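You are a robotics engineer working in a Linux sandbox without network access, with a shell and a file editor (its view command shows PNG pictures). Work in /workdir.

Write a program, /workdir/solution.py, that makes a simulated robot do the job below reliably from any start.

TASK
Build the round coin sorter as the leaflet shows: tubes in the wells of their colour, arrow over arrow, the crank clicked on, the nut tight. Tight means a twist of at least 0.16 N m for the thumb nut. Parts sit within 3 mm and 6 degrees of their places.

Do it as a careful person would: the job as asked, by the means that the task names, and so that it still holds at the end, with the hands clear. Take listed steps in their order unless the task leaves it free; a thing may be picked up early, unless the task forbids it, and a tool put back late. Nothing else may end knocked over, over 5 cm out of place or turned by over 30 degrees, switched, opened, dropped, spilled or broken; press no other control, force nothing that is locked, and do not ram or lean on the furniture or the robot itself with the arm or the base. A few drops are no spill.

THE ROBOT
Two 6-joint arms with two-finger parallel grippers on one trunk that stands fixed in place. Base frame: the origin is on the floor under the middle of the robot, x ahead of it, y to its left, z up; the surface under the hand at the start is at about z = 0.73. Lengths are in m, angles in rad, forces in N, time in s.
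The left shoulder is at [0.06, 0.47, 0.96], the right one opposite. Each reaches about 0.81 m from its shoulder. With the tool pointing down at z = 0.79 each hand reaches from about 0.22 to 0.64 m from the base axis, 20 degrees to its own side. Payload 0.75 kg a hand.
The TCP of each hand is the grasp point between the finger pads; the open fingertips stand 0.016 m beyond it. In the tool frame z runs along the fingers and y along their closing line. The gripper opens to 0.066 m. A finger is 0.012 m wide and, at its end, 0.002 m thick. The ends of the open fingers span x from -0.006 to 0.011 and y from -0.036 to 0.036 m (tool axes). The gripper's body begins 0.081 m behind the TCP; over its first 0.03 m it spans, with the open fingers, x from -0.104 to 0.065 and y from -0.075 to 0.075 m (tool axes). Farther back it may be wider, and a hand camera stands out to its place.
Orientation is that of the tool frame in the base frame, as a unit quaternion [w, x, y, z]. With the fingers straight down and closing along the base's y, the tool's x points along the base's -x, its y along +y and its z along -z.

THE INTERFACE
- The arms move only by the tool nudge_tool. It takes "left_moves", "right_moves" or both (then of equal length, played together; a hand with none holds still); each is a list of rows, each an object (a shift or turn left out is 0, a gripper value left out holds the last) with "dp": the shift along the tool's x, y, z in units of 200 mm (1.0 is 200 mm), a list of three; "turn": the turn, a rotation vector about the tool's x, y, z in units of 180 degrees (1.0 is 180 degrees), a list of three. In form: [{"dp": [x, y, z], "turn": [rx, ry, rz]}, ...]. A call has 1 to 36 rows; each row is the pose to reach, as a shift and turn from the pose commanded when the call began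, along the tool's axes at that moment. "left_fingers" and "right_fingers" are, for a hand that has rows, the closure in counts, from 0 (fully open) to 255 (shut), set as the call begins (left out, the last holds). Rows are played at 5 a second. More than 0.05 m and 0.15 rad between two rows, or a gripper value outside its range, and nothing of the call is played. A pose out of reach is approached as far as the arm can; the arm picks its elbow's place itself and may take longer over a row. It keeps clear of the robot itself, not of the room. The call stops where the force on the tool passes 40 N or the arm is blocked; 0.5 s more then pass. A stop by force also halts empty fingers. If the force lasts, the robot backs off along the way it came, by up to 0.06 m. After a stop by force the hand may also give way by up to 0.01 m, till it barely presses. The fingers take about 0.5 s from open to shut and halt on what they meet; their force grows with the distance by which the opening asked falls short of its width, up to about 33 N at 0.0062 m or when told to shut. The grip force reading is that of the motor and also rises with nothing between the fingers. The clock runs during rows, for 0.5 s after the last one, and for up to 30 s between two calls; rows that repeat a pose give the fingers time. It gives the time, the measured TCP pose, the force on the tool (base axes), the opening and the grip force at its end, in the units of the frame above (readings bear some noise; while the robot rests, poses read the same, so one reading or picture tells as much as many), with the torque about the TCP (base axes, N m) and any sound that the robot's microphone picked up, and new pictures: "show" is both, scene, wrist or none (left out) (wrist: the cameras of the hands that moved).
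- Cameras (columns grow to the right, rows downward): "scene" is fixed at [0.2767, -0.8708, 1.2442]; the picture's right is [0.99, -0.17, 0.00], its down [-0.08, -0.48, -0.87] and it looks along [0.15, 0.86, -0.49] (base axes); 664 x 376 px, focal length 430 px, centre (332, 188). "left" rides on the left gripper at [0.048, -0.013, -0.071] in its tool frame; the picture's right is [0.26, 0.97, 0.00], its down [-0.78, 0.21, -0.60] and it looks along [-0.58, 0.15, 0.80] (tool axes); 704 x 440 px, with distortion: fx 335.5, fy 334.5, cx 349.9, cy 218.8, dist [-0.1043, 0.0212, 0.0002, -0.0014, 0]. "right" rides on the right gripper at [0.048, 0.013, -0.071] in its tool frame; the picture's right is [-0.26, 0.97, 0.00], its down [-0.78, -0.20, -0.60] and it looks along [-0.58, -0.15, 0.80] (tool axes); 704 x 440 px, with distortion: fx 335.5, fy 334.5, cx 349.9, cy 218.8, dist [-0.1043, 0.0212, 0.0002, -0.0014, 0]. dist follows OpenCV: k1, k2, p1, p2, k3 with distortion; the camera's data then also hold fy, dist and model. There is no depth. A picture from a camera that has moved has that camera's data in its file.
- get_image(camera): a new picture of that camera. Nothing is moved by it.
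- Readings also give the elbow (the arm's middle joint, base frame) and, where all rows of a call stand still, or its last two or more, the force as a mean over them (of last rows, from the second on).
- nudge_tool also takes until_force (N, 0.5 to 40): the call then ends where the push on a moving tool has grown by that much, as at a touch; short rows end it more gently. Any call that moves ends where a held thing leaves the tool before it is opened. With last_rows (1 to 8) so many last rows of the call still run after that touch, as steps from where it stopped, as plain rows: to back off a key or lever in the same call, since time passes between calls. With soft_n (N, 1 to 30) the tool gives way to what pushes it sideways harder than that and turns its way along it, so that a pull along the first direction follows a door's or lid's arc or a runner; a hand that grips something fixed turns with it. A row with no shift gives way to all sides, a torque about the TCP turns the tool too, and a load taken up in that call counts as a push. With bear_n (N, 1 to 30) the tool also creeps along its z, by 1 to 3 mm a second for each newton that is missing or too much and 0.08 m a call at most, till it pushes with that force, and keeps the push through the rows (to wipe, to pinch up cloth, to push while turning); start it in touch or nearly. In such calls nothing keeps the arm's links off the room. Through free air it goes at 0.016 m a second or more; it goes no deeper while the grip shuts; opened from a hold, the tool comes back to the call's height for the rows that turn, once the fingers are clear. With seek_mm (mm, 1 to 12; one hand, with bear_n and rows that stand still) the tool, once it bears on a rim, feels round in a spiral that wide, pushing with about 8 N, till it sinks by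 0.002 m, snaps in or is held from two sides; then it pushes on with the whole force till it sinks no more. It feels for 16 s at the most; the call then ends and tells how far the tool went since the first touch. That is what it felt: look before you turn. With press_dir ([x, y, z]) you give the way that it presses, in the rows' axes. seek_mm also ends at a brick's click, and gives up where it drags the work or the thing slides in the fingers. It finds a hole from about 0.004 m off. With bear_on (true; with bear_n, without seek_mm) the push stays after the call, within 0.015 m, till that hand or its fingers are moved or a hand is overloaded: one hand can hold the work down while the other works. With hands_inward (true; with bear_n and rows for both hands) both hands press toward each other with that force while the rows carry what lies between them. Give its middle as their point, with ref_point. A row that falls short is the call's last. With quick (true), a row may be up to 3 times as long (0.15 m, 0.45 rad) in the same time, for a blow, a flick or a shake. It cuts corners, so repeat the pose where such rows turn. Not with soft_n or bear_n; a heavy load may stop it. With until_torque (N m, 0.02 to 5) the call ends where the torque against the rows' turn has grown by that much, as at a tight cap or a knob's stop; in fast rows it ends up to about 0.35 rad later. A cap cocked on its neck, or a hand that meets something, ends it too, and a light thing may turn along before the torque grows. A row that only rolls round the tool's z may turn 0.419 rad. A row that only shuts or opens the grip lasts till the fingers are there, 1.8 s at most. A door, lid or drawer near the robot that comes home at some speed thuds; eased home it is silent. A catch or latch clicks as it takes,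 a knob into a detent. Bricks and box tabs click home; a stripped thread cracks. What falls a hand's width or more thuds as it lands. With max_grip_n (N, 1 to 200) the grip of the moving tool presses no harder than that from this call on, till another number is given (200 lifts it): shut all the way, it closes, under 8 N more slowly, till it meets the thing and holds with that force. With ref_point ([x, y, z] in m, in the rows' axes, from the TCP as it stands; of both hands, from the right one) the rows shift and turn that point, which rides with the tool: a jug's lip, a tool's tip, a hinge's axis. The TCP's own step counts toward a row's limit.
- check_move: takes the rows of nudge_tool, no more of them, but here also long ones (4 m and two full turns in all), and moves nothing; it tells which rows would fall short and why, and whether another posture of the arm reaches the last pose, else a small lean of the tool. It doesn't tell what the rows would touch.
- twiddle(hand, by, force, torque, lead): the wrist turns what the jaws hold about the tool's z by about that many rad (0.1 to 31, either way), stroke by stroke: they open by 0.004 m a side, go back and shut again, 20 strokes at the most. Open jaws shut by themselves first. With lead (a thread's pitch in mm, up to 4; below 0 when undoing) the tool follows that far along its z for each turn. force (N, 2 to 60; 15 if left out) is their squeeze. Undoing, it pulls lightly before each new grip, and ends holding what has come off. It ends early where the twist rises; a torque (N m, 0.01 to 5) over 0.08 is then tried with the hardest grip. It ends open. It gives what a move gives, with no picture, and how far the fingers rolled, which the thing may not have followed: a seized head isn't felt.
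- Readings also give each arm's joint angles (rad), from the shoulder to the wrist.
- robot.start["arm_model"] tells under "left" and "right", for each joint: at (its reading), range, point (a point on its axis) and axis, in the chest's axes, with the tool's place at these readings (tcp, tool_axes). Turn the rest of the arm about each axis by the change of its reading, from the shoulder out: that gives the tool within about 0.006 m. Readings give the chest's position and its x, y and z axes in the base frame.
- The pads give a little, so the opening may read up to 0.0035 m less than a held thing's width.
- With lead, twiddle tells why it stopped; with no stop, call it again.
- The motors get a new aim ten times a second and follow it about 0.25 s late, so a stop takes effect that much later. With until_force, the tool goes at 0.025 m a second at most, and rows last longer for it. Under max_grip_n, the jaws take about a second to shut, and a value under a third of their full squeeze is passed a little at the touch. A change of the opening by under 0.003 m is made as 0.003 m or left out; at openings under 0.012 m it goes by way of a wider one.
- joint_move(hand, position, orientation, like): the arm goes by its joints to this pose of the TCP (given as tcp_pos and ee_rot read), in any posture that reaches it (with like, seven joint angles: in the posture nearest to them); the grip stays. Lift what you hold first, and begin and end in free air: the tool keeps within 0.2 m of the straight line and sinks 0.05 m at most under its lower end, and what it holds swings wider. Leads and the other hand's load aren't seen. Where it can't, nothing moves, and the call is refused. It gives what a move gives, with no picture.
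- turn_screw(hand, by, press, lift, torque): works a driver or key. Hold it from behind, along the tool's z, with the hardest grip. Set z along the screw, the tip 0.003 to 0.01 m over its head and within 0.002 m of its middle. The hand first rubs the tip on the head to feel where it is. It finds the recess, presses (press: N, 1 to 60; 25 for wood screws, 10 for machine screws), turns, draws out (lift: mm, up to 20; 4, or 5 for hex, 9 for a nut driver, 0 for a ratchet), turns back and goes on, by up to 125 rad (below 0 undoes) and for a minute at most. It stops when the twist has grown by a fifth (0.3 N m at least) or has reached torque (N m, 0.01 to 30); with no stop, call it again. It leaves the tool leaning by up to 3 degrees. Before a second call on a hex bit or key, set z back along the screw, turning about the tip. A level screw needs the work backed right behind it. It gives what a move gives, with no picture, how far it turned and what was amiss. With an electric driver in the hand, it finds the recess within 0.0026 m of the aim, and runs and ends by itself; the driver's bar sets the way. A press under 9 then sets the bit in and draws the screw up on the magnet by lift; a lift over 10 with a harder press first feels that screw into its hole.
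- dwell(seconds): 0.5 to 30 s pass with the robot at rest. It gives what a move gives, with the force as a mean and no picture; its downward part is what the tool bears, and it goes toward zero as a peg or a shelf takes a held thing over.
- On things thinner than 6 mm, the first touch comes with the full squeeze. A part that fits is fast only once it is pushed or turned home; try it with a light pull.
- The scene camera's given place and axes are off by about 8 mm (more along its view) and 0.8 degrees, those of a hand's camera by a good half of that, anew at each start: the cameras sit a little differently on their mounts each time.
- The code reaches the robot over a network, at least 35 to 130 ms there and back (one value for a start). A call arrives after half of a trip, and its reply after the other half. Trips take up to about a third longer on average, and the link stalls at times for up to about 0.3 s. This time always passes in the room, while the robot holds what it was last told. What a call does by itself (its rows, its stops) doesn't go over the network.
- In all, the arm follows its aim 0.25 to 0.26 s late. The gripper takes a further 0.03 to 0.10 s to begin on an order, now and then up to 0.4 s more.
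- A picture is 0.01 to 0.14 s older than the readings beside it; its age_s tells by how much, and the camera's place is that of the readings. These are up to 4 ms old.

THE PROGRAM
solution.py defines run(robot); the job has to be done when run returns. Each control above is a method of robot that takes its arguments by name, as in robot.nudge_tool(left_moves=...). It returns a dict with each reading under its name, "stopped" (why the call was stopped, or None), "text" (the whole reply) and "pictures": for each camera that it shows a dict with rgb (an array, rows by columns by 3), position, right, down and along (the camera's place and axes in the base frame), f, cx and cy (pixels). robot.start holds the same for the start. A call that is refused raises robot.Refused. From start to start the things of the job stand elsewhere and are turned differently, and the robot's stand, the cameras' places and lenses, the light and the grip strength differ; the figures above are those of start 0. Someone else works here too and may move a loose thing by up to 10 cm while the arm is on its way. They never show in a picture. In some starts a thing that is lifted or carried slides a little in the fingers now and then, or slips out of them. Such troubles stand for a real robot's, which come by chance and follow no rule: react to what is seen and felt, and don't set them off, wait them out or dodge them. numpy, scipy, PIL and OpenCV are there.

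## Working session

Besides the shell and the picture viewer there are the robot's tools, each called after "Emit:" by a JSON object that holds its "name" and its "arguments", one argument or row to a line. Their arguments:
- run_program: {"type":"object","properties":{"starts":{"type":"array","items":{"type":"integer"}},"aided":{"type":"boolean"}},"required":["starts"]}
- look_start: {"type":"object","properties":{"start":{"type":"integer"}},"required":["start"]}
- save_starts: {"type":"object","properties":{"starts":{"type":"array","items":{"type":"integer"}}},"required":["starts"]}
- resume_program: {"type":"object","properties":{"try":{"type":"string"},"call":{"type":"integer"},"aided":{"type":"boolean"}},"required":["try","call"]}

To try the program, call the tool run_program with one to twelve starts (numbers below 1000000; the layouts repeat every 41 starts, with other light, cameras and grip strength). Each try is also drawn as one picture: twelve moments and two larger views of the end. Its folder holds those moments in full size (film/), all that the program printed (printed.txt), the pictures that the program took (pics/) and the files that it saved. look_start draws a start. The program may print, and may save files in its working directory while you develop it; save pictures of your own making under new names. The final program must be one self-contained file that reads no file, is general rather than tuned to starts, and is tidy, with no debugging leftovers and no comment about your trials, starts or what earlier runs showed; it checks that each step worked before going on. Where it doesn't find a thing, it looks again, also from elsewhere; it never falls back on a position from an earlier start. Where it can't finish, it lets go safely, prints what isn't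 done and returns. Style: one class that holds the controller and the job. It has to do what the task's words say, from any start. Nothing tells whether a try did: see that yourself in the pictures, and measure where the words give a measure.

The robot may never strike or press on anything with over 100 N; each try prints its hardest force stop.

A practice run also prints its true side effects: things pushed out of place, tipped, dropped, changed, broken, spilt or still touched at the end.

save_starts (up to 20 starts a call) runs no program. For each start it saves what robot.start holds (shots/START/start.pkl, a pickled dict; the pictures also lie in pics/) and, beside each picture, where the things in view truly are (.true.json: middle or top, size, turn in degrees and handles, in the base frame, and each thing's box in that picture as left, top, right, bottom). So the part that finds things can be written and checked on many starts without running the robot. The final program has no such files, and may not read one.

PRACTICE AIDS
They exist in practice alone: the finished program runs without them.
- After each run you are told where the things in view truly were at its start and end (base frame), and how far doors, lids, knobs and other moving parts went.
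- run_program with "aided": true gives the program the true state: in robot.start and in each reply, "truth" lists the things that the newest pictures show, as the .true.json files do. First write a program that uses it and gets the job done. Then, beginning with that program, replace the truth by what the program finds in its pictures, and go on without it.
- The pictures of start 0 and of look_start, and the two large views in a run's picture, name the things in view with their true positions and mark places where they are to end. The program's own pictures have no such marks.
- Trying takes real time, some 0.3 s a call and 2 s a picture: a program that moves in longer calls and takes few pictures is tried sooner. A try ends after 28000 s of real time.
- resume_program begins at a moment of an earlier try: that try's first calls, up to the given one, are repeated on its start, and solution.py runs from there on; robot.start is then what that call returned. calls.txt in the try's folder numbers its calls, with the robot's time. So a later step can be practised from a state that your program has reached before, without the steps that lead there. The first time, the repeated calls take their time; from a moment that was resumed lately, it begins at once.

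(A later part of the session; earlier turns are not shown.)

Emit:
{"name": "run_program", "arguments": {
  "starts": [20,21,22,23,24,25,26,27,28,29,30,31]
}}

```text
start 20: the program ran to its end; ended at 1025 s after 575 calls; force stops 0; side effects: none; picture: runs/056_start20/film.png
truly, at the start (base frame, m): round coin sorter base middle [0.448, 0.104, 0.741], turned -88.0 degrees; five pence tube middle [0.4, 0.478, 0.771], turned -90.0 degrees; one penny tube middle [0.32, 0.544, 0.771], turned -90.0 degrees; twenty pence tube middle [0.4, 0.346, 0.771], turned -90.0 degrees; one pound tube middle [0.32, 0.412, 0.771], turned -90.0 degrees; ten pence tube middle [0.4, 0.544, 0.771], turned -90.0 degrees; two pence tube middle [0.32, 0.478, 0.771], turned -90.0 degrees; fifty pence tube middle [0.32, 0.346, 0.771], turned -90.0 degrees; two pound tube middle [0.4, 0.412, 0.771], turned -90.0 degrees; pillar middle [0.505, 0.4, 0.78], turned -90.0 degrees; pillar middle [0.57, 0.4, 0.78], turned -90.0 degrees; pillar middle [0.505, 0.34, 0.78], turned -90.0 degrees; pillar middle [0.57, 0.34, 0.78], turned -90.0 degrees; gauge plate middle [0.529, -0.115, 0.766], turned -90.0 degrees; hopper ring middle [0.355, -0.217, 0.746], turned -90.0 degrees; coin wheel middle [0.54, 0.507, 0.747], turned -90.0 degrees
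truly, at the end (base frame, m): round coin sorter base middle [0.374, 0.089, 0.741], turned -92.0 degrees; five pence tube middle [0.328, 0.071, 0.773], turned -93.0 degrees; one penny tube middle [0.355, 0.042, 0.773], turned -94.0 degrees; twenty pence tube middle [0.394, 0.04, 0.773], turned -93.0 degrees; one pound tube middle [0.424, 0.067, 0.773], turned -102.0 degrees; ten pence tube middle [0.425, 0.107, 0.773], turned -97.0 degrees; two pence tube middle [0.398, 0.136, 0.773], turned -96.0 degrees; fifty pence tube middle [0.359, 0.139, 0.773], turned -94.0 degrees; two pound tube middle [0.329, 0.111, 0.773], turned -93.0 degrees; pillar middle [0.436, 0.025, 0.784], turned -70.0 degrees; pillar middle [0.311, 0.03, 0.784], turned -83.0 degrees; pillar middle [0.441, 0.148, 0.784], turned -103.0 degrees; pillar middle [0.316, 0.154, 0.784], turned -102.0 degrees; gauge plate middle [0.368, 0.09, 0.848], turned -92.0 degrees; hopper ring middle [0.376, 0.089, 0.832], turned -93.0 degrees; coin wheel middle [0.376, 0.09, 0.833], turned -99.0 degrees
The coin sorter is built, and its nut is tight at 0.36 N m.

start 21: the program ran to its end; ended at 962 s after 554 calls; force stops 0; side effects: none; picture: runs/056_start21/film.png
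truly, at the start (base frame, m): round coin sorter base middle [0.393, -0.088, 0.741], turned -95.0 degrees; five pence tube middle [0.35, 0.278, 0.771], turned -90.0 degrees; one penny tube middle [0.27, 0.344, 0.771], turned -90.0 degrees; twenty pence tube middle [0.35, 0.146, 0.771], turned -90.0 degrees; one pound tube middle [0.27, 0.212, 0.771], turned -90.0 degrees; ten pence tube middle [0.35, 0.344, 0.771], turned -90.0 degrees; two pence tube middle [0.27, 0.278, 0.771], turned -90.0 degrees; fifty pence tube middle [0.27, 0.146, 0.771], turned -90.0 degrees; two pound tube middle [0.35, 0.212, 0.771], turned -90.0 degrees; pillar middle [0.455, 0.2, 0.78], turned -90.0 degrees; pillar middle [0.52, 0.2, 0.78], turned -90.0 degrees; pillar middle [0.455, 0.14, 0.78], turned -90.0 degrees; pillar middle [0.52, 0.14, 0.78], turned -90.0 degrees; gauge plate middle [0.472, -0.313, 0.766], turned -90.0 degrees; hopper ring middle [0.298, -0.414, 0.746], turned -90.0 degrees; coin wheel middle [0.49, 0.307, 0.747], turned -90.0 degrees
truly, at the end (base frame, m): round coin sorter base middle [0.32, -0.003, 0.741], turned -96.0 degrees; five pence tube middle [0.273, -0.019, 0.773], turned -97.0 degrees; one penny tube middle [0.298, -0.049, 0.773], turned -97.0 degrees; twenty pence tube middle [0.338, -0.053, 0.773], turned -95.0 degrees; one pound tube middle [0.368, -0.028, 0.773], turned -97.0 degrees; ten pence tube middle [0.373, 0.012, 0.773], turned -94.0 degrees; two pence tube middle [0.347, 0.042, 0.773], turned -94.0 degrees; fifty pence tube middle [0.307, 0.047, 0.773], turned -95.0 degrees; two pound tube middle [0.276, 0.021, 0.773], turned -97.0 degrees; pillar middle [0.379, -0.071, 0.784], turned -82.0 degrees; pillar middle [0.255, -0.059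, 0.784], turned -81.0 degrees; pillar middle [0.391, 0.053, 0.784], turned -106.0 degrees; pillar middle [0.267, 0.064, 0.784], turned -84.0 degrees; gauge plate middle [0.314, -0.003, 0.848], turned -95.0 degrees; hopper ring middle [0.322, -0.003, 0.832], turned -95.0 degrees; coin wheel middle [0.322, -0.003, 0.833], turned -97.0 degrees
The coin sorter is built, and its nut is tight at 0.33 N m.

start 22: the program ran to its end; ended at 1063 s after 625 calls; force stops 0; side effects: none; picture: runs/056_start22/film.png
truly, at the start (base frame, m): round coin sorter base middle [0.504, -0.079, 0.741], turned -96.0 degrees; five pence tube middle [0.45, 0.278, 0.771], turned -90.0 degrees; one penny tube middle [0.37, 0.344, 0.771], turned -90.0 degrees; twenty pence tube middle [0.45, 0.146, 0.771], turned -90.0 degrees; one pound tube middle [0.37, 0.212, 0.771], turned -90.0 degrees; ten pence tube middle [0.45, 0.344, 0.771], turned -90.0 degrees; two pence tube middle [0.37, 0.278, 0.771], turned -90.0 degrees; fifty pence tube middle [0.37, 0.146, 0.771], turned -90.0 degrees; two pound tube middle [0.45, 0.212, 0.771], turned -90.0 degrees; pillar middle [0.555, 0.2, 0.78], turned -90.0 degrees; pillar middle [0.62, 0.2, 0.78], turned -90.0 degrees; pillar middle [0.555, 0.14, 0.78], turned -90.0 degrees; pillar middle [0.62, 0.14, 0.78], turned -90.0 degrees; gauge plate middle [0.563, -0.32, 0.766], turned -87.0 degrees; hopper ring middle [0.394, -0.43, 0.746], turned -87.0 degrees; coin wheel middle [0.59, 0.307, 0.747], turned -90.0 degrees
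truly, at the end (base frame, m): round coin sorter base middle [0.409, -0.031, 0.741], turned -95.0 degrees; five pence tube middle [0.362, -0.047, 0.773], turned -94.0 degrees; one penny tube middle [0.388, -0.077, 0.773], turned -93.0 degrees; twenty pence tube middle [0.427, -0.081, 0.773], turned -97.0 degrees; one pound tube middle [0.458, -0.056, 0.773], turned -93.0 degrees; ten pence tube middle [0.462, -0.016, 0.773], turned -96.0 degrees; two pence tube middle [0.436, 0.015, 0.773], turned -110.0 degrees; fifty pence tube middle [0.396, 0.018, 0.773], turned -96.0 degrees; two pound tube middle [0.366, -0.006, 0.773], turned -91.0 degrees; pillar middle [0.468, -0.099, 0.784], turned -85.0 degrees; pillar middle [0.344, -0.087, 0.784], turned -106.0 degrees; pillar middle [0.48, 0.025, 0.784], turned -83.0 degrees; pillar middle [0.356, 0.037, 0.784], turned -108.0 degrees; gauge plate middle [0.404, -0.03, 0.848], turned -95.0 degrees; hopper ring middle [0.412, -0.031, 0.832], turned -95.0 degrees; coin wheel middle [0.412, -0.031, 0.833], turned -90.0 degrees
The coin sorter is built, and its nut is tight at 0.25 N m.

start 23: the program ran to its end; ended at 883 s after 491 calls; force stops 0; side effects: none; picture: runs/056_start23/film.png
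truly, at the start (base frame, m): round coin sorter base middle [0.396, -0.09, 0.741], turned -105.0 degrees; five pence tube middle [0.35, 0.278, 0.771], turned -90.0 degrees; one penny tube middle [0.27, 0.344, 0.771], turned -90.0 degrees; twenty pence tube middle [0.35, 0.146, 0.771], turned -90.0 degrees; one pound tube middle [0.27, 0.212, 0.771], turned -90.0 degrees; ten pence tube middle [0.35, 0.344, 0.771], turned -90.0 degrees; two pence tube middle [0.27, 0.278, 0.771], turned -90.0 degrees; fifty pence tube middle [0.27, 0.146, 0.771], turned -90.0 degrees; two pound tube middle [0.35, 0.212, 0.771], turned -90.0 degrees; pillar middle [0.455, 0.2, 0.78], turned -90.0 degrees; pillar middle [0.52, 0.2, 0.78], turned -90.0 degrees; pillar middle [0.455, 0.14, 0.78], turned -90.0 degrees; pillar middle [0.52, 0.14, 0.78], turned -90.0 degrees; gauge plate middle [0.461, -0.336, 0.766], turned -88.0 degrees; hopper ring middle [0.292, -0.444, 0.746], turned -88.0 degrees; coin wheel middle [0.49, 0.307, 0.747], turned -90.0 degrees
truly, at the end (base frame, m): round coin sorter base middle [0.293, -0.003, 0.741], turned -99.0 degrees; five pence tube middle [0.245, -0.015, 0.773], turned -100.0 degrees; one penny tube middle [0.269, -0.047, 0.773], turned -98.0 degrees; twenty pence tube middle [0.308, -0.054, 0.773], turned -99.0 degrees; one pound tube middle [0.34, -0.03, 0.773], turned -101.0 degrees; ten pence tube middle [0.347, 0.008, 0.773], turned -98.0 degrees; two pence tube middle [0.323, 0.042, 0.773], turned -99.0 degrees; fifty pence tube middle [0.285, 0.048, 0.774], turned -100.0 degrees; two pound tube middle [0.25, 0.023, 0.774], turned -102.0 degrees; pillar middle [0.347, -0.074, 0.784], turned -102.0 degrees; pillar middle [0.224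, -0.054, 0.784], turned -97.0 degrees; pillar middle [0.367, 0.049, 0.784], turned -105.0 degrees; pillar middle [0.257, 0.051, 0.787], turned -117.0 degrees; gauge plate middle [0.461, -0.336, 0.766], turned -88.0 degrees; hopper ring middle [0.292, -0.444, 0.746], turned -88.0 degrees; coin wheel middle [0.49, 0.307, 0.747], turned -90.0 degrees
Not done: the fourth pillar was not found. Parts not in place: fourth pillar, gauge plate, hopper ring, coin wheel, crank, collar, thumb nut.

start 24: the program ran to its end; ended at 1089 s after 600 calls; force stops 0; side effects: none; picture: runs/056_start24/film.png
truly, at the start (base frame, m): round coin sorter base middle [0.467, 0.133, 0.741], turned -89.0 degrees; five pence tube middle [0.4, 0.478, 0.771], turned -90.0 degrees; one penny tube middle [0.32, 0.544, 0.771], turned -90.0 degrees; twenty pence tube middle [0.4, 0.346, 0.771], turned -90.0 degrees; one pound tube middle [0.32, 0.412, 0.771], turned -90.0 degrees; ten pence tube middle [0.4, 0.544, 0.771], turned -90.0 degrees; two pence tube middle [0.32, 0.478, 0.771], turned -90.0 degrees; fifty pence tube middle [0.32, 0.346, 0.771], turned -90.0 degrees; two pound tube middle [0.4, 0.412, 0.771], turned -90.0 degrees; pillar middle [0.505, 0.4, 0.78], turned -90.0 degrees; pillar middle [0.57, 0.4, 0.78], turned -90.0 degrees; pillar middle [0.505, 0.34, 0.78], turned -90.0 degrees; pillar middle [0.57, 0.34, 0.78], turned -90.0 degrees; gauge plate middle [0.511, -0.107, 0.766], turned -89.0 degrees; hopper ring middle [0.338, -0.211, 0.746], turned -89.0 degrees; coin wheel middle [0.54, 0.507, 0.747], turned -90.0 degrees
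truly, at the end (base frame, m): round coin sorter base middle [0.35, 0.094, 0.741], turned -93.0 degrees; five pence tube middle [0.303, 0.076, 0.773], turned -92.0 degrees; twenty pence tube middle [0.37, 0.044, 0.773], turned -95.0 degrees; one pound tube middle [0.399, 0.071, 0.773], turned -93.0 degrees; ten pence tube middle [0.401, 0.111, 0.773], turned -94.0 degrees; two pence tube middle [0.374, 0.14, 0.773], turned -94.0 degrees; fifty pence tube middle [0.335, 0.143, 0.773], turned -94.0 degrees; two pound tube middle [0.305, 0.116, 0.773], turned -92.0 degrees; pillar middle [0.41, 0.028, 0.784], turned -78.0 degrees; pillar middle [0.286, 0.034, 0.784], turned -77.0 degrees; pillar middle [0.418, 0.152, 0.784], turned -85.0 degrees; pillar middle [0.293, 0.159, 0.784], turned -88.0 degrees; gauge plate middle [0.344, 0.093, 0.848], turned -93.0 degrees; hopper ring middle [0.352, 0.093, 0.832], turned -93.0 degrees; coin wheel middle [0.352, 0.093, 0.833], turned -92.0 degrees; collar middle [0.353, 0.093, 0.859], turned -82.0 degrees
The coin sorter is built, and its nut is tight at 0.26 N m.

start 25: the program ran to its end; ended at 1055 s after 618 calls; force stops 0; side effects: none; picture: runs/056_start25/film.png
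truly, at the start (base frame, m): round coin sorter base middle [0.492, 0.064, 0.741], turned -107.0 degrees; five pence tube middle [0.45, 0.428, 0.771], turned -90.0 degrees; one penny tube middle [0.37, 0.494, 0.771], turned -90.0 degrees; twenty pence tube middle [0.45, 0.296, 0.771], turned -90.0 degrees; one pound tube middle [0.37, 0.362, 0.771], turned -90.0 degrees; ten pence tube middle [0.45, 0.494, 0.771], turned -90.0 degrees; two pence tube middle [0.37, 0.428, 0.771], turned -90.0 degrees; fifty pence tube middle [0.37, 0.296, 0.771], turned -90.0 degrees; two pound tube middle [0.45, 0.362, 0.771], turned -90.0 degrees; pillar middle [0.555, 0.35, 0.78], turned -90.0 degrees; pillar middle [0.62, 0.35, 0.78], turned -90.0 degrees; pillar middle [0.555, 0.29, 0.78], turned -90.0 degrees; pillar middle [0.62, 0.29, 0.78], turned -90.0 degrees; gauge plate middle [0.563, -0.194, 0.766], turned -90.0 degrees; hopper ring middle [0.39, -0.297, 0.746], turned -90.0 degrees; coin wheel middle [0.59, 0.457, 0.747], turned -90.0 degrees
truly, at the end (base frame, m): round coin sorter base middle [0.404, 0.033, 0.741], turned -91.0 degrees; five pence tube middle [0.358, 0.014, 0.773], turned -90.0 degrees; one penny tube middle [0.386, -0.015, 0.773], turned -91.0 degrees; twenty pence tube middle [0.426, -0.015, 0.773], turned -91.0 degrees; one pound tube middle [0.454, 0.011, 0.773], turned -92.0 degrees; ten pence tube middle [0.456, 0.051, 0.773], turned -93.0 degrees; two pence tube middle [0.428, 0.081, 0.773], turned -91.0 degrees; fifty pence tube middle [0.388, 0.081, 0.773], turned -93.0 degrees; two pound tube middle [0.359, 0.054, 0.773], turned -92.0 degrees; pillar middle [0.468, -0.031, 0.784], turned -124.0 degrees; pillar middle [0.344, -0.029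, 0.784], turned -99.0 degrees; pillar middle [0.47, 0.093, 0.784], turned -82.0 degrees; pillar middle [0.345, 0.096, 0.784], turned -75.0 degrees; gauge plate middle [0.399, 0.033, 0.848], turned -91.0 degrees; hopper ring middle [0.407, 0.033, 0.832], turned -91.0 degrees; coin wheel middle [0.407, 0.033, 0.833], turned -87.0 degrees
The coin sorter is built, and its nut is tight at 0.42 N m.

start 26: the program ran to its end; ended at 1039 s after 564 calls; force stops 0; side effects: none; picture: runs/056_start26/film.png
truly, at the start (base frame, m): round coin sorter base middle [0.485, 0.064, 0.741], turned -108.0 degrees; five pence tube middle [0.45, 0.428, 0.771], turned -90.0 degrees; one penny tube middle [0.37, 0.494, 0.771], turned -90.0 degrees; twenty pence tube middle [0.45, 0.296, 0.771], turned -90.0 degrees; one pound tube middle [0.37, 0.362, 0.771], turned -90.0 degrees; ten pence tube middle [0.45, 0.494, 0.771], turned -90.0 degrees; two pence tube middle [0.37, 0.428, 0.771], turned -90.0 degrees; fifty pence tube middle [0.37, 0.296, 0.771], turned -90.0 degrees; two pound tube middle [0.45, 0.362, 0.771], turned -90.0 degrees; pillar middle [0.555, 0.35, 0.78], turned -90.0 degrees; pillar middle [0.62, 0.35, 0.78], turned -90.0 degrees; pillar middle [0.555, 0.29, 0.78], turned -90.0 degrees; pillar middle [0.62, 0.29, 0.78], turned -90.0 degrees; gauge plate middle [0.567, -0.179, 0.766], turned -90.0 degrees; hopper ring middle [0.393, -0.281, 0.746], turned -90.0 degrees; coin wheel middle [0.59, 0.457, 0.747], turned -90.0 degrees
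truly, at the end (base frame, m): round coin sorter base middle [0.411, 0.032, 0.741], turned -92.0 degrees; five pence tube middle [0.365, 0.014, 0.773], turned -104.0 degrees; one penny tube middle [0.392, -0.015, 0.773], turned -94.0 degrees; twenty pence tube middle [0.432, -0.016, 0.773], turned -92.0 degrees; one pound tube middle [0.461, 0.01, 0.773], turned -93.0 degrees; ten pence tube middle [0.463, 0.05, 0.773], turned -95.0 degrees; two pence tube middle [0.435, 0.08, 0.773], turned -93.0 degrees; fifty pence tube middle [0.396, 0.081, 0.773], turned -95.0 degrees; two pound tube middle [0.366, 0.054, 0.773], turned -93.0 degrees; pillar middle [0.473, -0.033, 0.784], turned -80.0 degrees; pillar middle [0.349, -0.028, 0.784], turned -81.0 degrees; pillar middle [0.479, 0.092, 0.784], turned -102.0 degrees; pillar middle [0.354, 0.097, 0.784], turned -83.0 degrees; gauge plate middle [0.405, 0.033, 0.848], turned -92.0 degrees; hopper ring middle [0.413, 0.032, 0.832], turned -92.0 degrees; coin wheel middle [0.413, 0.032, 0.833], turned -87.0 degrees
The coin sorter is built, and its nut is tight at 0.26 N m.

start 27: the program ran to its end; ended at 1031 s after 610 calls; force stops 0; side effects: none; picture: runs/056_start27/film.png
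truly, at the start (base frame, m): round coin sorter base middle [0.387, -0.081, 0.741], turned -100.0 degrees; five pence tube middle [0.35, 0.278, 0.771], turned -90.0 degrees; one penny tube middle [0.27, 0.344, 0.771], turned -90.0 degrees; twenty pence tube middle [0.35, 0.146, 0.771], turned -90.0 degrees; one pound tube middle [0.27, 0.212, 0.771], turned -90.0 degrees; ten pence tube middle [0.35, 0.344, 0.771], turned -90.0 degrees; two pence tube middle [0.27, 0.278, 0.771], turned -90.0 degrees; fifty pence tube middle [0.27, 0.146, 0.771], turned -90.0 degrees; two pound tube middle [0.35, 0.212, 0.771], turned -90.0 degrees; pillar middle [0.455, 0.2, 0.78], turned -90.0 degrees; pillar middle [0.52, 0.2, 0.78], turned -90.0 degrees; pillar middle [0.455, 0.14, 0.78], turned -90.0 degrees; pillar middle [0.52, 0.14, 0.78], turned -90.0 degrees; gauge plate middle [0.477, -0.293, 0.766], turned -90.0 degrees; hopper ring middle [0.304, -0.396, 0.746], turned -90.0 degrees; coin wheel middle [0.49, 0.307, 0.747], turned -90.0 degrees
truly, at the end (base frame, m): round coin sorter base middle [0.309, 0.004, 0.741], turned -95.0 degrees; five pence tube middle [0.263, -0.011, 0.773], turned -98.0 degrees; one penny tube middle [0.288, -0.042, 0.773], turned -98.0 degrees; twenty pence tube middle [0.327, -0.045, 0.773], turned -96.0 degrees; one pound tube middle [0.358, -0.02, 0.773], turned -100.0 degrees; ten pence tube middle [0.361, 0.019, 0.773], turned -95.0 degrees; two pence tube middle [0.336, 0.05, 0.773], turned -96.0 degrees; fifty pence tube middle [0.297, 0.054, 0.773], turned -96.0 degrees; two pound tube middle [0.265, 0.028, 0.773], turned -97.0 degrees; pillar middle [0.368, -0.064, 0.784], turned -106.0 degrees; pillar middle [0.245,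 -0.052, 0.784], turned -80.0 degrees; pillar middle [0.379, 0.06, 0.784], turned -106.0 degrees; pillar middle [0.255, 0.072, 0.784], turned -104.0 degrees; gauge plate middle [0.304, 0.006, 0.848], turned -95.0 degrees; hopper ring middle [0.312, 0.005, 0.832], turned -95.0 degrees; coin wheel middle [0.312, 0.005, 0.833], turned -100.0 degrees
The coin sorter is built, and its nut is tight at 0.35 N m.

start 28: the program ran to its end; ended at 1046 s after 595 calls; force stops 0; side effects: none; picture: runs/056_start28/film.png
truly, at the start (base frame, m): round coin sorter base middle [0.503, 0.06, 0.741], turned -99.0 degrees; five pence tube middle [0.45, 0.428, 0.771], turned -90.0 degrees; one penny tube middle [0.37, 0.494, 0.771], turned -90.0 degrees; twenty pence tube middle [0.45, 0.296, 0.771], turned -90.0 degrees; one pound tube middle [0.37, 0.362, 0.771], turned -90.0 degrees; ten pence tube middle [0.45, 0.494, 0.771], turned -90.0 degrees; two pence tube middle [0.37, 0.428, 0.771], turned -90.0 degrees; fifty pence tube middle [0.37, 0.296, 0.771], turned -90.0 degrees; two pound tube middle [0.45, 0.362, 0.771], turned -90.0 degrees; pillar middle [0.555, 0.35, 0.78], turned -90.0 degrees; pillar middle [0.62, 0.35, 0.78], turned -90.0 degrees; pillar middle [0.555, 0.29, 0.78], turned -90.0 degrees; pillar middle [0.62, 0.29, 0.78], turned -90.0 degrees; gauge plate middle [0.576, -0.175, 0.766], turned -90.0 degrees; hopper ring middle [0.403, -0.278, 0.746], turned -90.0 degrees; coin wheel middle [0.59, 0.457, 0.747], turned -90.0 degrees
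truly, at the end (base frame, m): round coin sorter base middle [0.416, 0.044, 0.741], turned -90.0 degrees; five pence tube middle [0.37, 0.025, 0.773], turned -107.0 degrees; one penny tube middle [0.399, -0.003, 0.773], turned -92.0 degrees; twenty pence tube middle [0.438, -0.003, 0.773], turned -90.0 degrees; one pound tube middle [0.466, 0.024, 0.773], turned -91.0 degrees; ten pence tube middle [0.467, 0.064, 0.773], turned -91.0 degrees; two pence tube middle [0.438, 0.092, 0.773], turned -91.0 degrees; fifty pence tube middle [0.399, 0.092, 0.773], turned -94.0 degrees; two pound tube middle [0.37, 0.065, 0.773], turned -90.0 degrees; pillar middle [0.48, -0.018, 0.784], turned -101.0 degrees; pillar middle [0.357, -0.018, 0.784], turned -77.0 degrees; pillar middle [0.481, 0.106, 0.784], turned -82.0 degrees; pillar middle [0.357, 0.107, 0.784], turned -80.0 degrees; gauge plate middle [0.41, 0.044, 0.848], turned -90.0 degrees; hopper ring middle [0.418, 0.044, 0.832], turned -90.0 degrees; coin wheel middle [0.417, 0.043, 0.833], turned -83.0 degrees
The coin sorter is built, and its nut is tight at 0.38 N m.

start 29: the program ran to its end; ended at 972 s after 559 calls; force stops 0; side effects: none; picture: runs/056_start29/film.png
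truly, at the start (base frame, m): round coin sorter base middle [0.448, -0.076, 0.741], turned -79.0 degrees; five pence tube middle [0.4, 0.278, 0.771], turned -90.0 degrees; one penny tube middle [0.32, 0.344, 0.771], turned -90.0 degrees; twenty pence tube middle [0.4, 0.146, 0.771], turned -90.0 degrees; one pound tube middle [0.32, 0.212, 0.771], turned -90.0 degrees; ten pence tube middle [0.4, 0.344, 0.771], turned -90.0 degrees; two pence tube middle [0.32, 0.278, 0.771], turned -90.0 degrees; fifty pence tube middle [0.32, 0.146, 0.771], turned -90.0 degrees; two pound tube middle [0.4, 0.212, 0.771], turned -90.0 degrees; pillar middle [0.505, 0.2, 0.78], turned -90.0 degrees; pillar middle [0.57, 0.2, 0.78], turned -90.0 degrees; pillar middle [0.505, 0.14, 0.78], turned -90.0 degrees; pillar middle [0.57, 0.14, 0.78], turned -90.0 degrees; gauge plate middle [0.52, -0.316, 0.766], turned -92.0 degrees; hopper ring middle [0.343, -0.411, 0.746], turned -92.0 degrees; coin wheel middle [0.54, 0.307, 0.747], turned -90.0 degrees
truly, at the end (base frame, m): round coin sorter base middle [0.352, 0.001, 0.741], turned -93.0 degrees; five pence tube middle [0.306, -0.017, 0.773], turned -92.0 degrees; one penny tube middle [0.333, -0.047, 0.773], turned -92.0 degrees; twenty pence tube middle [0.372, -0.049, 0.773], turned -93.0 degrees; one pound tube middle [0.402, -0.022, 0.773], turned -96.0 degrees; ten pence tube middle [0.404, 0.018, 0.773], turned -93.0 degrees; two pence tube middle [0.378, 0.047, 0.773], turned -94.0 degrees; fifty pence tube middle [0.337, 0.049, 0.773], turned -94.0 degrees; two pound tube middle [0.307, 0.023, 0.773], turned -95.0 degrees; pillar middle [0.414, -0.065, 0.784], turned -82.0 degrees; pillar middle [0.289, -0.058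, 0.784], turned -84.0 degrees; pillar middle [0.42, 0.059, 0.784], turned -109.0 degrees; pillar middle [0.296, 0.066, 0.784], turned -79.0 degrees; gauge plate middle [0.347, 0.001, 0.848], turned -93.0 degrees; hopper ring middle [0.355, 0.0, 0.832], turned -93.0 degrees; coin wheel middle [0.355, 0.0, 0.833], turned -90.0 degrees
The coin sorter is built, and its nut is tight at 0.25 N m.

start 30: the program ran to its end; ended at 1042 s after 586 calls; force stops 0; side effects: none; picture: runs/056_start30/film.png
truly, at the start (base frame, m): round coin sorter base middle [0.491, -0.044, 0.741], turned -87.0 degrees; five pence tube middle [0.45, 0.328, 0.771], turned -90.0 degrees; one penny tube middle [0.37, 0.394, 0.771], turned -90.0 degrees; twenty pence tube middle [0.45, 0.196, 0.771], turned -90.0 degrees; one pound tube middle [0.37, 0.262, 0.771], turned -90.0 degrees; ten pence tube middle [0.45, 0.394, 0.771], turned -90.0 degrees; two pence tube middle [0.37, 0.328, 0.771], turned -90.0 degrees; fifty pence tube middle [0.37, 0.196, 0.771], turned -90.0 degrees; two pound tube middle [0.45, 0.262, 0.771], turned -90.0 degrees; pillar middle [0.555, 0.25, 0.78], turned -90.0 degrees; pillar middle [0.62, 0.25, 0.78], turned -90.0 degrees; pillar middle [0.555, 0.19, 0.78], turned -90.0 degrees; pillar middle [0.62, 0.19, 0.78], turned -90.0 degrees; gauge plate middle [0.565, -0.276, 0.766], turned -90.0 degrees; hopper ring middle [0.392, -0.379, 0.746], turned -90.0 degrees; coin wheel middle [0.59, 0.357, 0.747], turned -90.0 degrees
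truly, at the end (base frame, m): round coin sorter base middle [0.41, 0.029, 0.741], turned -94.0 degrees; five pence tube middle [0.363, 0.013, 0.773], turned -93.0 degrees; one penny tube middle [0.389, -0.018, 0.773], turned -105.0 degrees; twenty pence tube middle [0.429, -0.021, 0.773], turned -96.0 degrees; one pound tube middle [0.459, 0.005, 0.773], turned -93.0 degrees; ten pence tube middle [0.462, 0.045, 0.773], turned -96.0 degrees; two pence tube middle [0.436, 0.075, 0.773], turned -96.0 degrees; fifty pence tube middle [0.396, 0.078, 0.773], turned -96.0 degrees; two pound tube middle [0.367, 0.053, 0.773], turned -94.0 degrees; pillar middle [0.47, -0.038, 0.784], turned -105.0 degrees; pillar middle [0.346, -0.028, 0.784], turned -107.0 degrees; pillar middle [0.48, 0.086, 0.784], turned -81.0 degrees; pillar middle [0.356, 0.096, 0.784], turned -83.0 degrees; gauge plate middle [0.405, 0.029, 0.848], turned -94.0 degrees; hopper ring middle [0.413, 0.029, 0.832], turned -94.0 degrees; coin wheel middle [0.413, 0.028, 0.833], turned -91.0 degrees
The coin sorter is built, and its nut is tight at 0.33 N m.

start 31: the program ran to its end; ended at 1108 s after 630 calls; force stops 0; side effects: none; picture: runs/056_start31/film.png
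truly, at the start (base frame, m): round coin sorter base middle [0.574, -0.01, 0.741], turned -90.0 degrees; five pence tube middle [0.5, 0.328, 0.771], turned -90.0 degrees; one penny tube middle [0.42, 0.394, 0.771], turned -90.0 degrees; twenty pence tube middle [0.5, 0.196, 0.771], turned -90.0 degrees; one pound tube middle [0.42, 0.262, 0.771], turned -90.0 degrees; ten pence tube middle [0.5, 0.394, 0.771], turned -90.0 degrees; two pence tube middle [0.42, 0.328, 0.771], turned -90.0 degrees; fifty pence tube middle [0.42, 0.196, 0.771], turned -90.0 degrees; two pound tube middle [0.5, 0.262, 0.771], turned -90.0 degrees; pillar middle [0.605, 0.25, 0.78], turned -90.0 degrees; pillar middle [0.67, 0.25, 0.78], turned -90.0 degrees; pillar middle [0.605, 0.19, 0.78], turned -90.0 degrees; pillar middle [0.67, 0.19, 0.78], turned -90.0 degrees; gauge plate middle [0.608, -0.246, 0.766], turned -90.0 degrees; hopper ring middle [0.434, -0.347, 0.746], turned -90.0 degrees; coin wheel middle [0.64, 0.357, 0.747], turned -90.0 degrees
truly, at the end (base frame, m): round coin sorter base middle [0.453, 0.049, 0.741], turned -93.0 degrees; five pence tube middle [0.406, 0.031, 0.773], turned -92.0 degrees; one penny tube middle [0.434, 0.002, 0.773], turned -92.0 degrees; one pound tube middle [0.502, 0.027, 0.773], turned -93.0 degrees; ten pence tube middle [0.504, 0.067, 0.773], turned -94.0 degrees; two pence tube middle [0.477, 0.096, 0.773], turned -93.0 degrees; fifty pence tube middle [0.438, 0.098, 0.773], turned -94.0 degrees; two pound tube middle [0.409, 0.07, 0.773], turned -91.0 degrees; pillar middle [0.515, -0.016, 0.784], turned -81.0 degrees; pillar middle [0.39, -0.01, 0.784], turned -103.0 degrees; pillar middle [0.521, 0.108, 0.784], turned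 -80.0 degrees; pillar middle [0.396, 0.113, 0.784], turned -79.0 degrees; gauge plate middle [0.447, 0.049, 0.848], turned -93.0 degrees; hopper ring middle [0.455, 0.048, 0.832], turned -93.0 degrees; coin wheel middle [0.456, 0.048, 0.833], turned -93.0 degrees; collar middle [0.455, 0.048, 0.859], turned 36.0 degrees
The coin sorter is built, and its nut is tight at 0.36 N m.
```

```bash
cd /workdir && ls runs/056_start20 runs/056_start20/pics | head -20; cat > t51.py <<'E'
import glob,sys,cv2,numpy as np,os
ims=[]
for d in sorted(glob.glob('runs/%s_*'%sys.argv[1])):
    f=sorted(glob.glob(d+'/pics/*.png'),key=lambda f:int(os.path.basename(f).split('_')[0]))[-1]
    im=cv2.imread(f)[20:380,170:530]; cv2.putText(im,d.split('start')[1],(5,25),0,.9,(0,255,255),2); ims.append(im)
while len(ims)%4: ims.append(ims[0]*0)
cv2.imwrite('v/m.png',np.vstack([np.hstack(ims[i:i+4]) for i in range(0,len(ims),4)]))
E
python3 t51.py 056
```

```text
runs/056_start20:
calls.txt
film
film.png
pics
printed.txt
solution.py

runs/056_start20/pics:
000_left.json
000_left.png
000_right.json
000_right.png
000_scene.json
000_scene.png
006_right.json
006_right.png
009_right.json
009_right.png
011_right.json
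```

View /workdir/v/m.png

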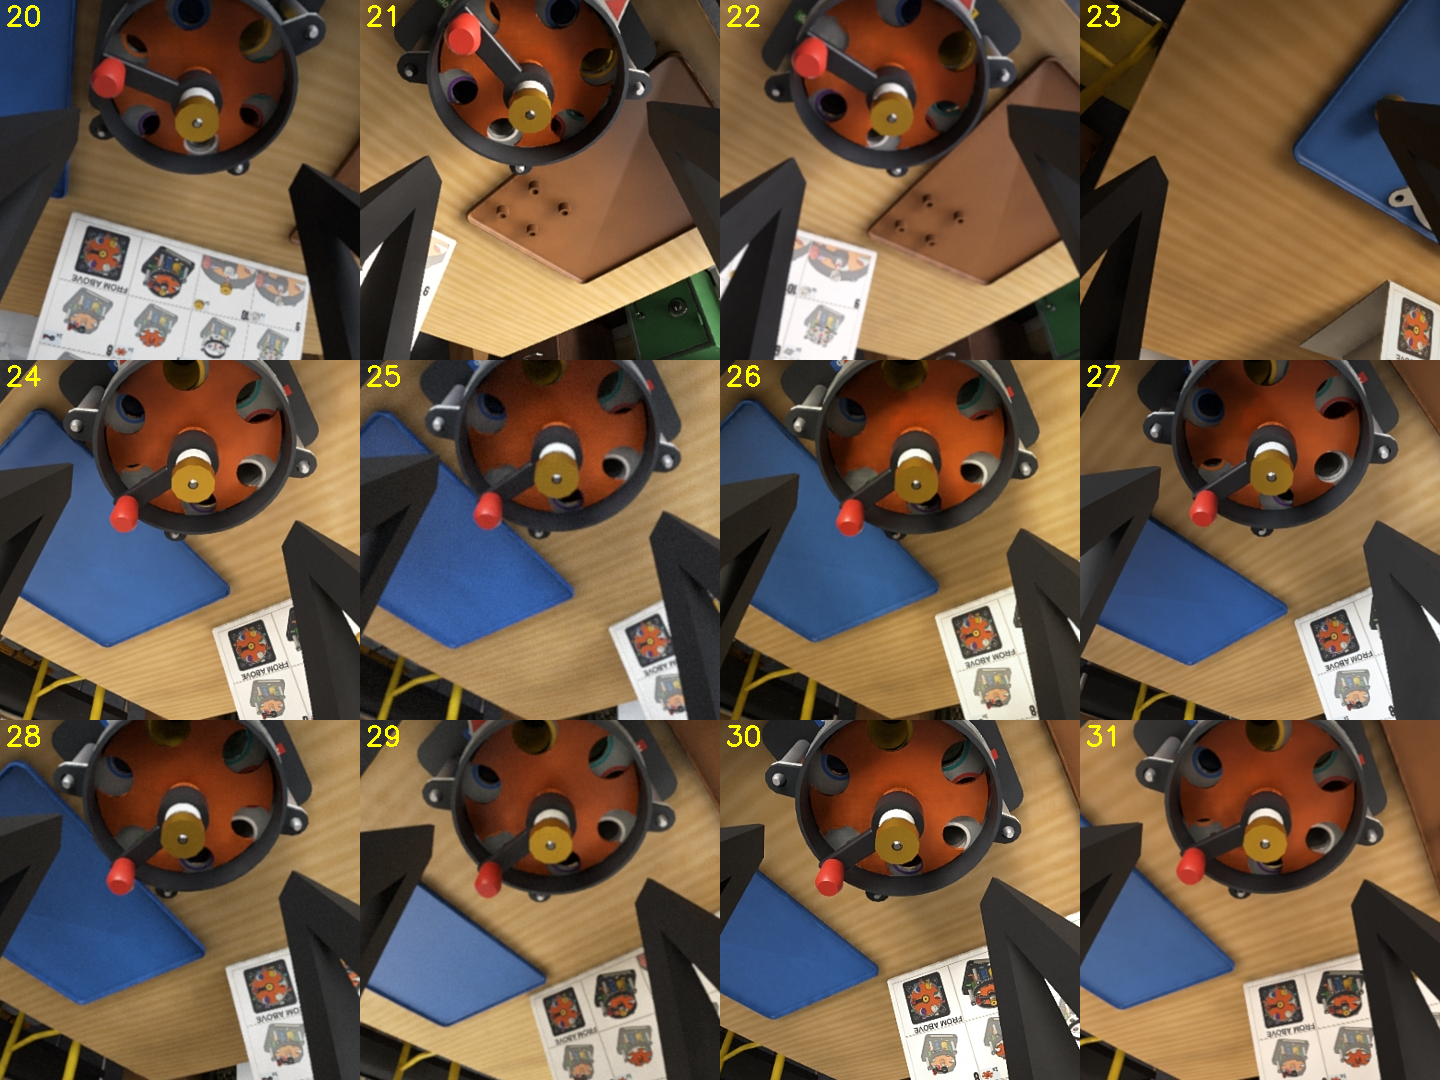

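View /workdir/runs/056_start23/film.png

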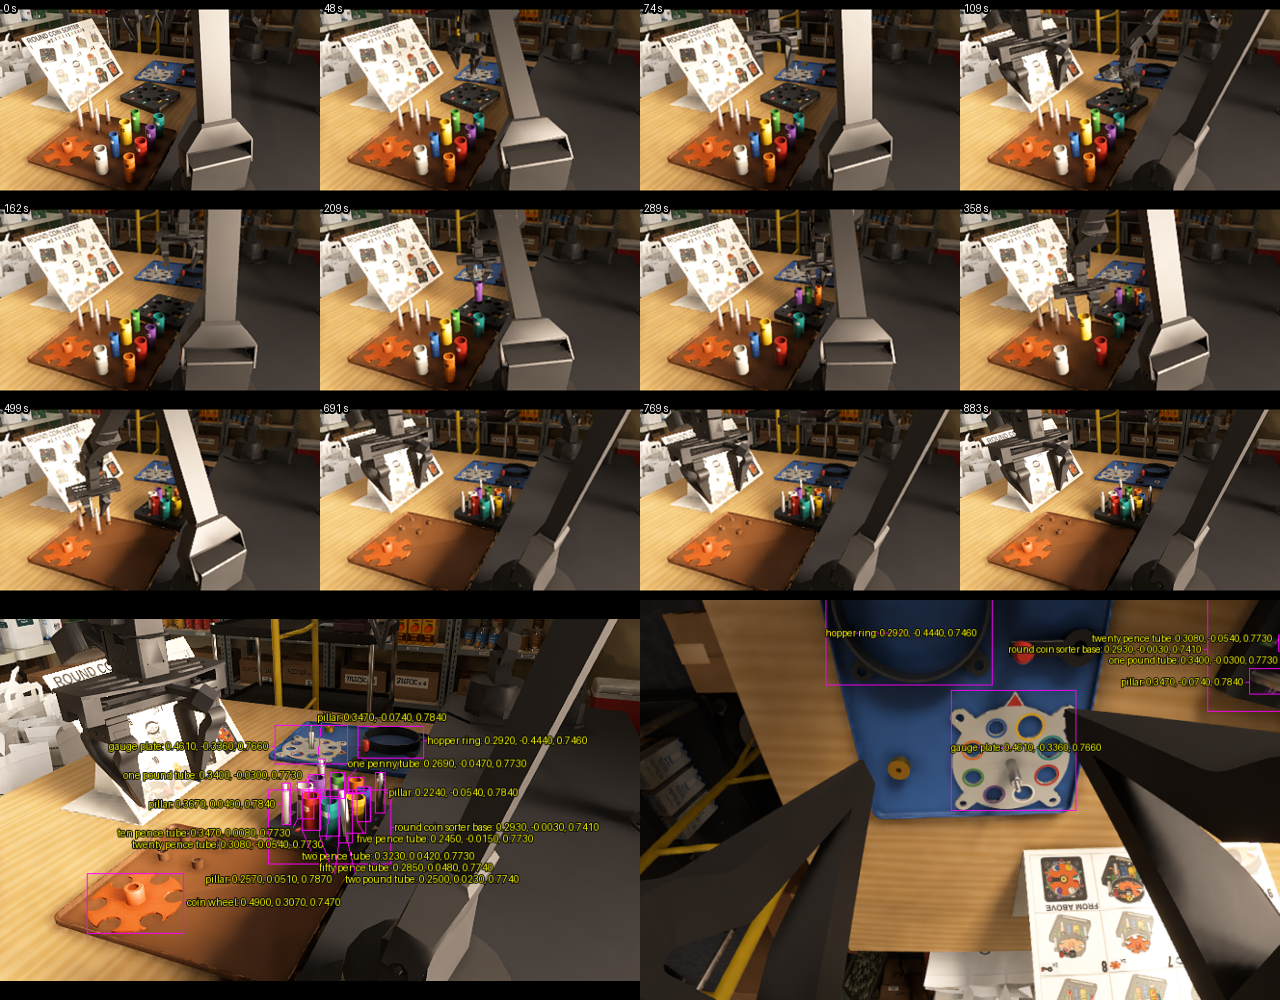

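```bash
cd /workdir && cmp solution.py final_056.py && ls runs/056_start23 && cat runs/056_start23/printed.txt && wc -l runs/056_start23/calls.txt && ls runs/056_start23/pics | tail -60
```

```text
calls.txt
film
film.png
pics
printed.txt
solution.py
Not done: the fourth pillar was not found. Parts not in place: fourth pillar, gauge plate, hopper ring, coin wheel, crank, collar, thumb nut.
491 runs/056_start23/calls.txt
464_right.json
464_right.png
467_left.json
467_left.png
471_right.json
471_right.png
473_right.json
473_right.png
475_right.json
475_right.png
478_left.json
478_left.png
480_left.json
480_left.png
482_left.json
482_left.png
485_right.json
485_right.png
488_left.json
488_left.png
492_right.json
492_right.png
495_left.json
495_left.png
497_left.json
497_left.png
499_left.json
499_left.png
502_right.json
502_right.png
505_left.json
505_left.png
508_right.json
508_right.png
511_right.json
511_right.png
513_right.json
513_right.png
516_left.json
516_left.png
518_left.json
518_left.png
520_left.json
520_left.png
523_right.json
523_right.png
526_left.json
526_left.png
530_right.json
530_right.png
532_right.json
532_right.png
535_left.json
535_left.png
538_right.json
538_right.png
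540_right.json
540_right.png
542_right.json
542_right.png
```

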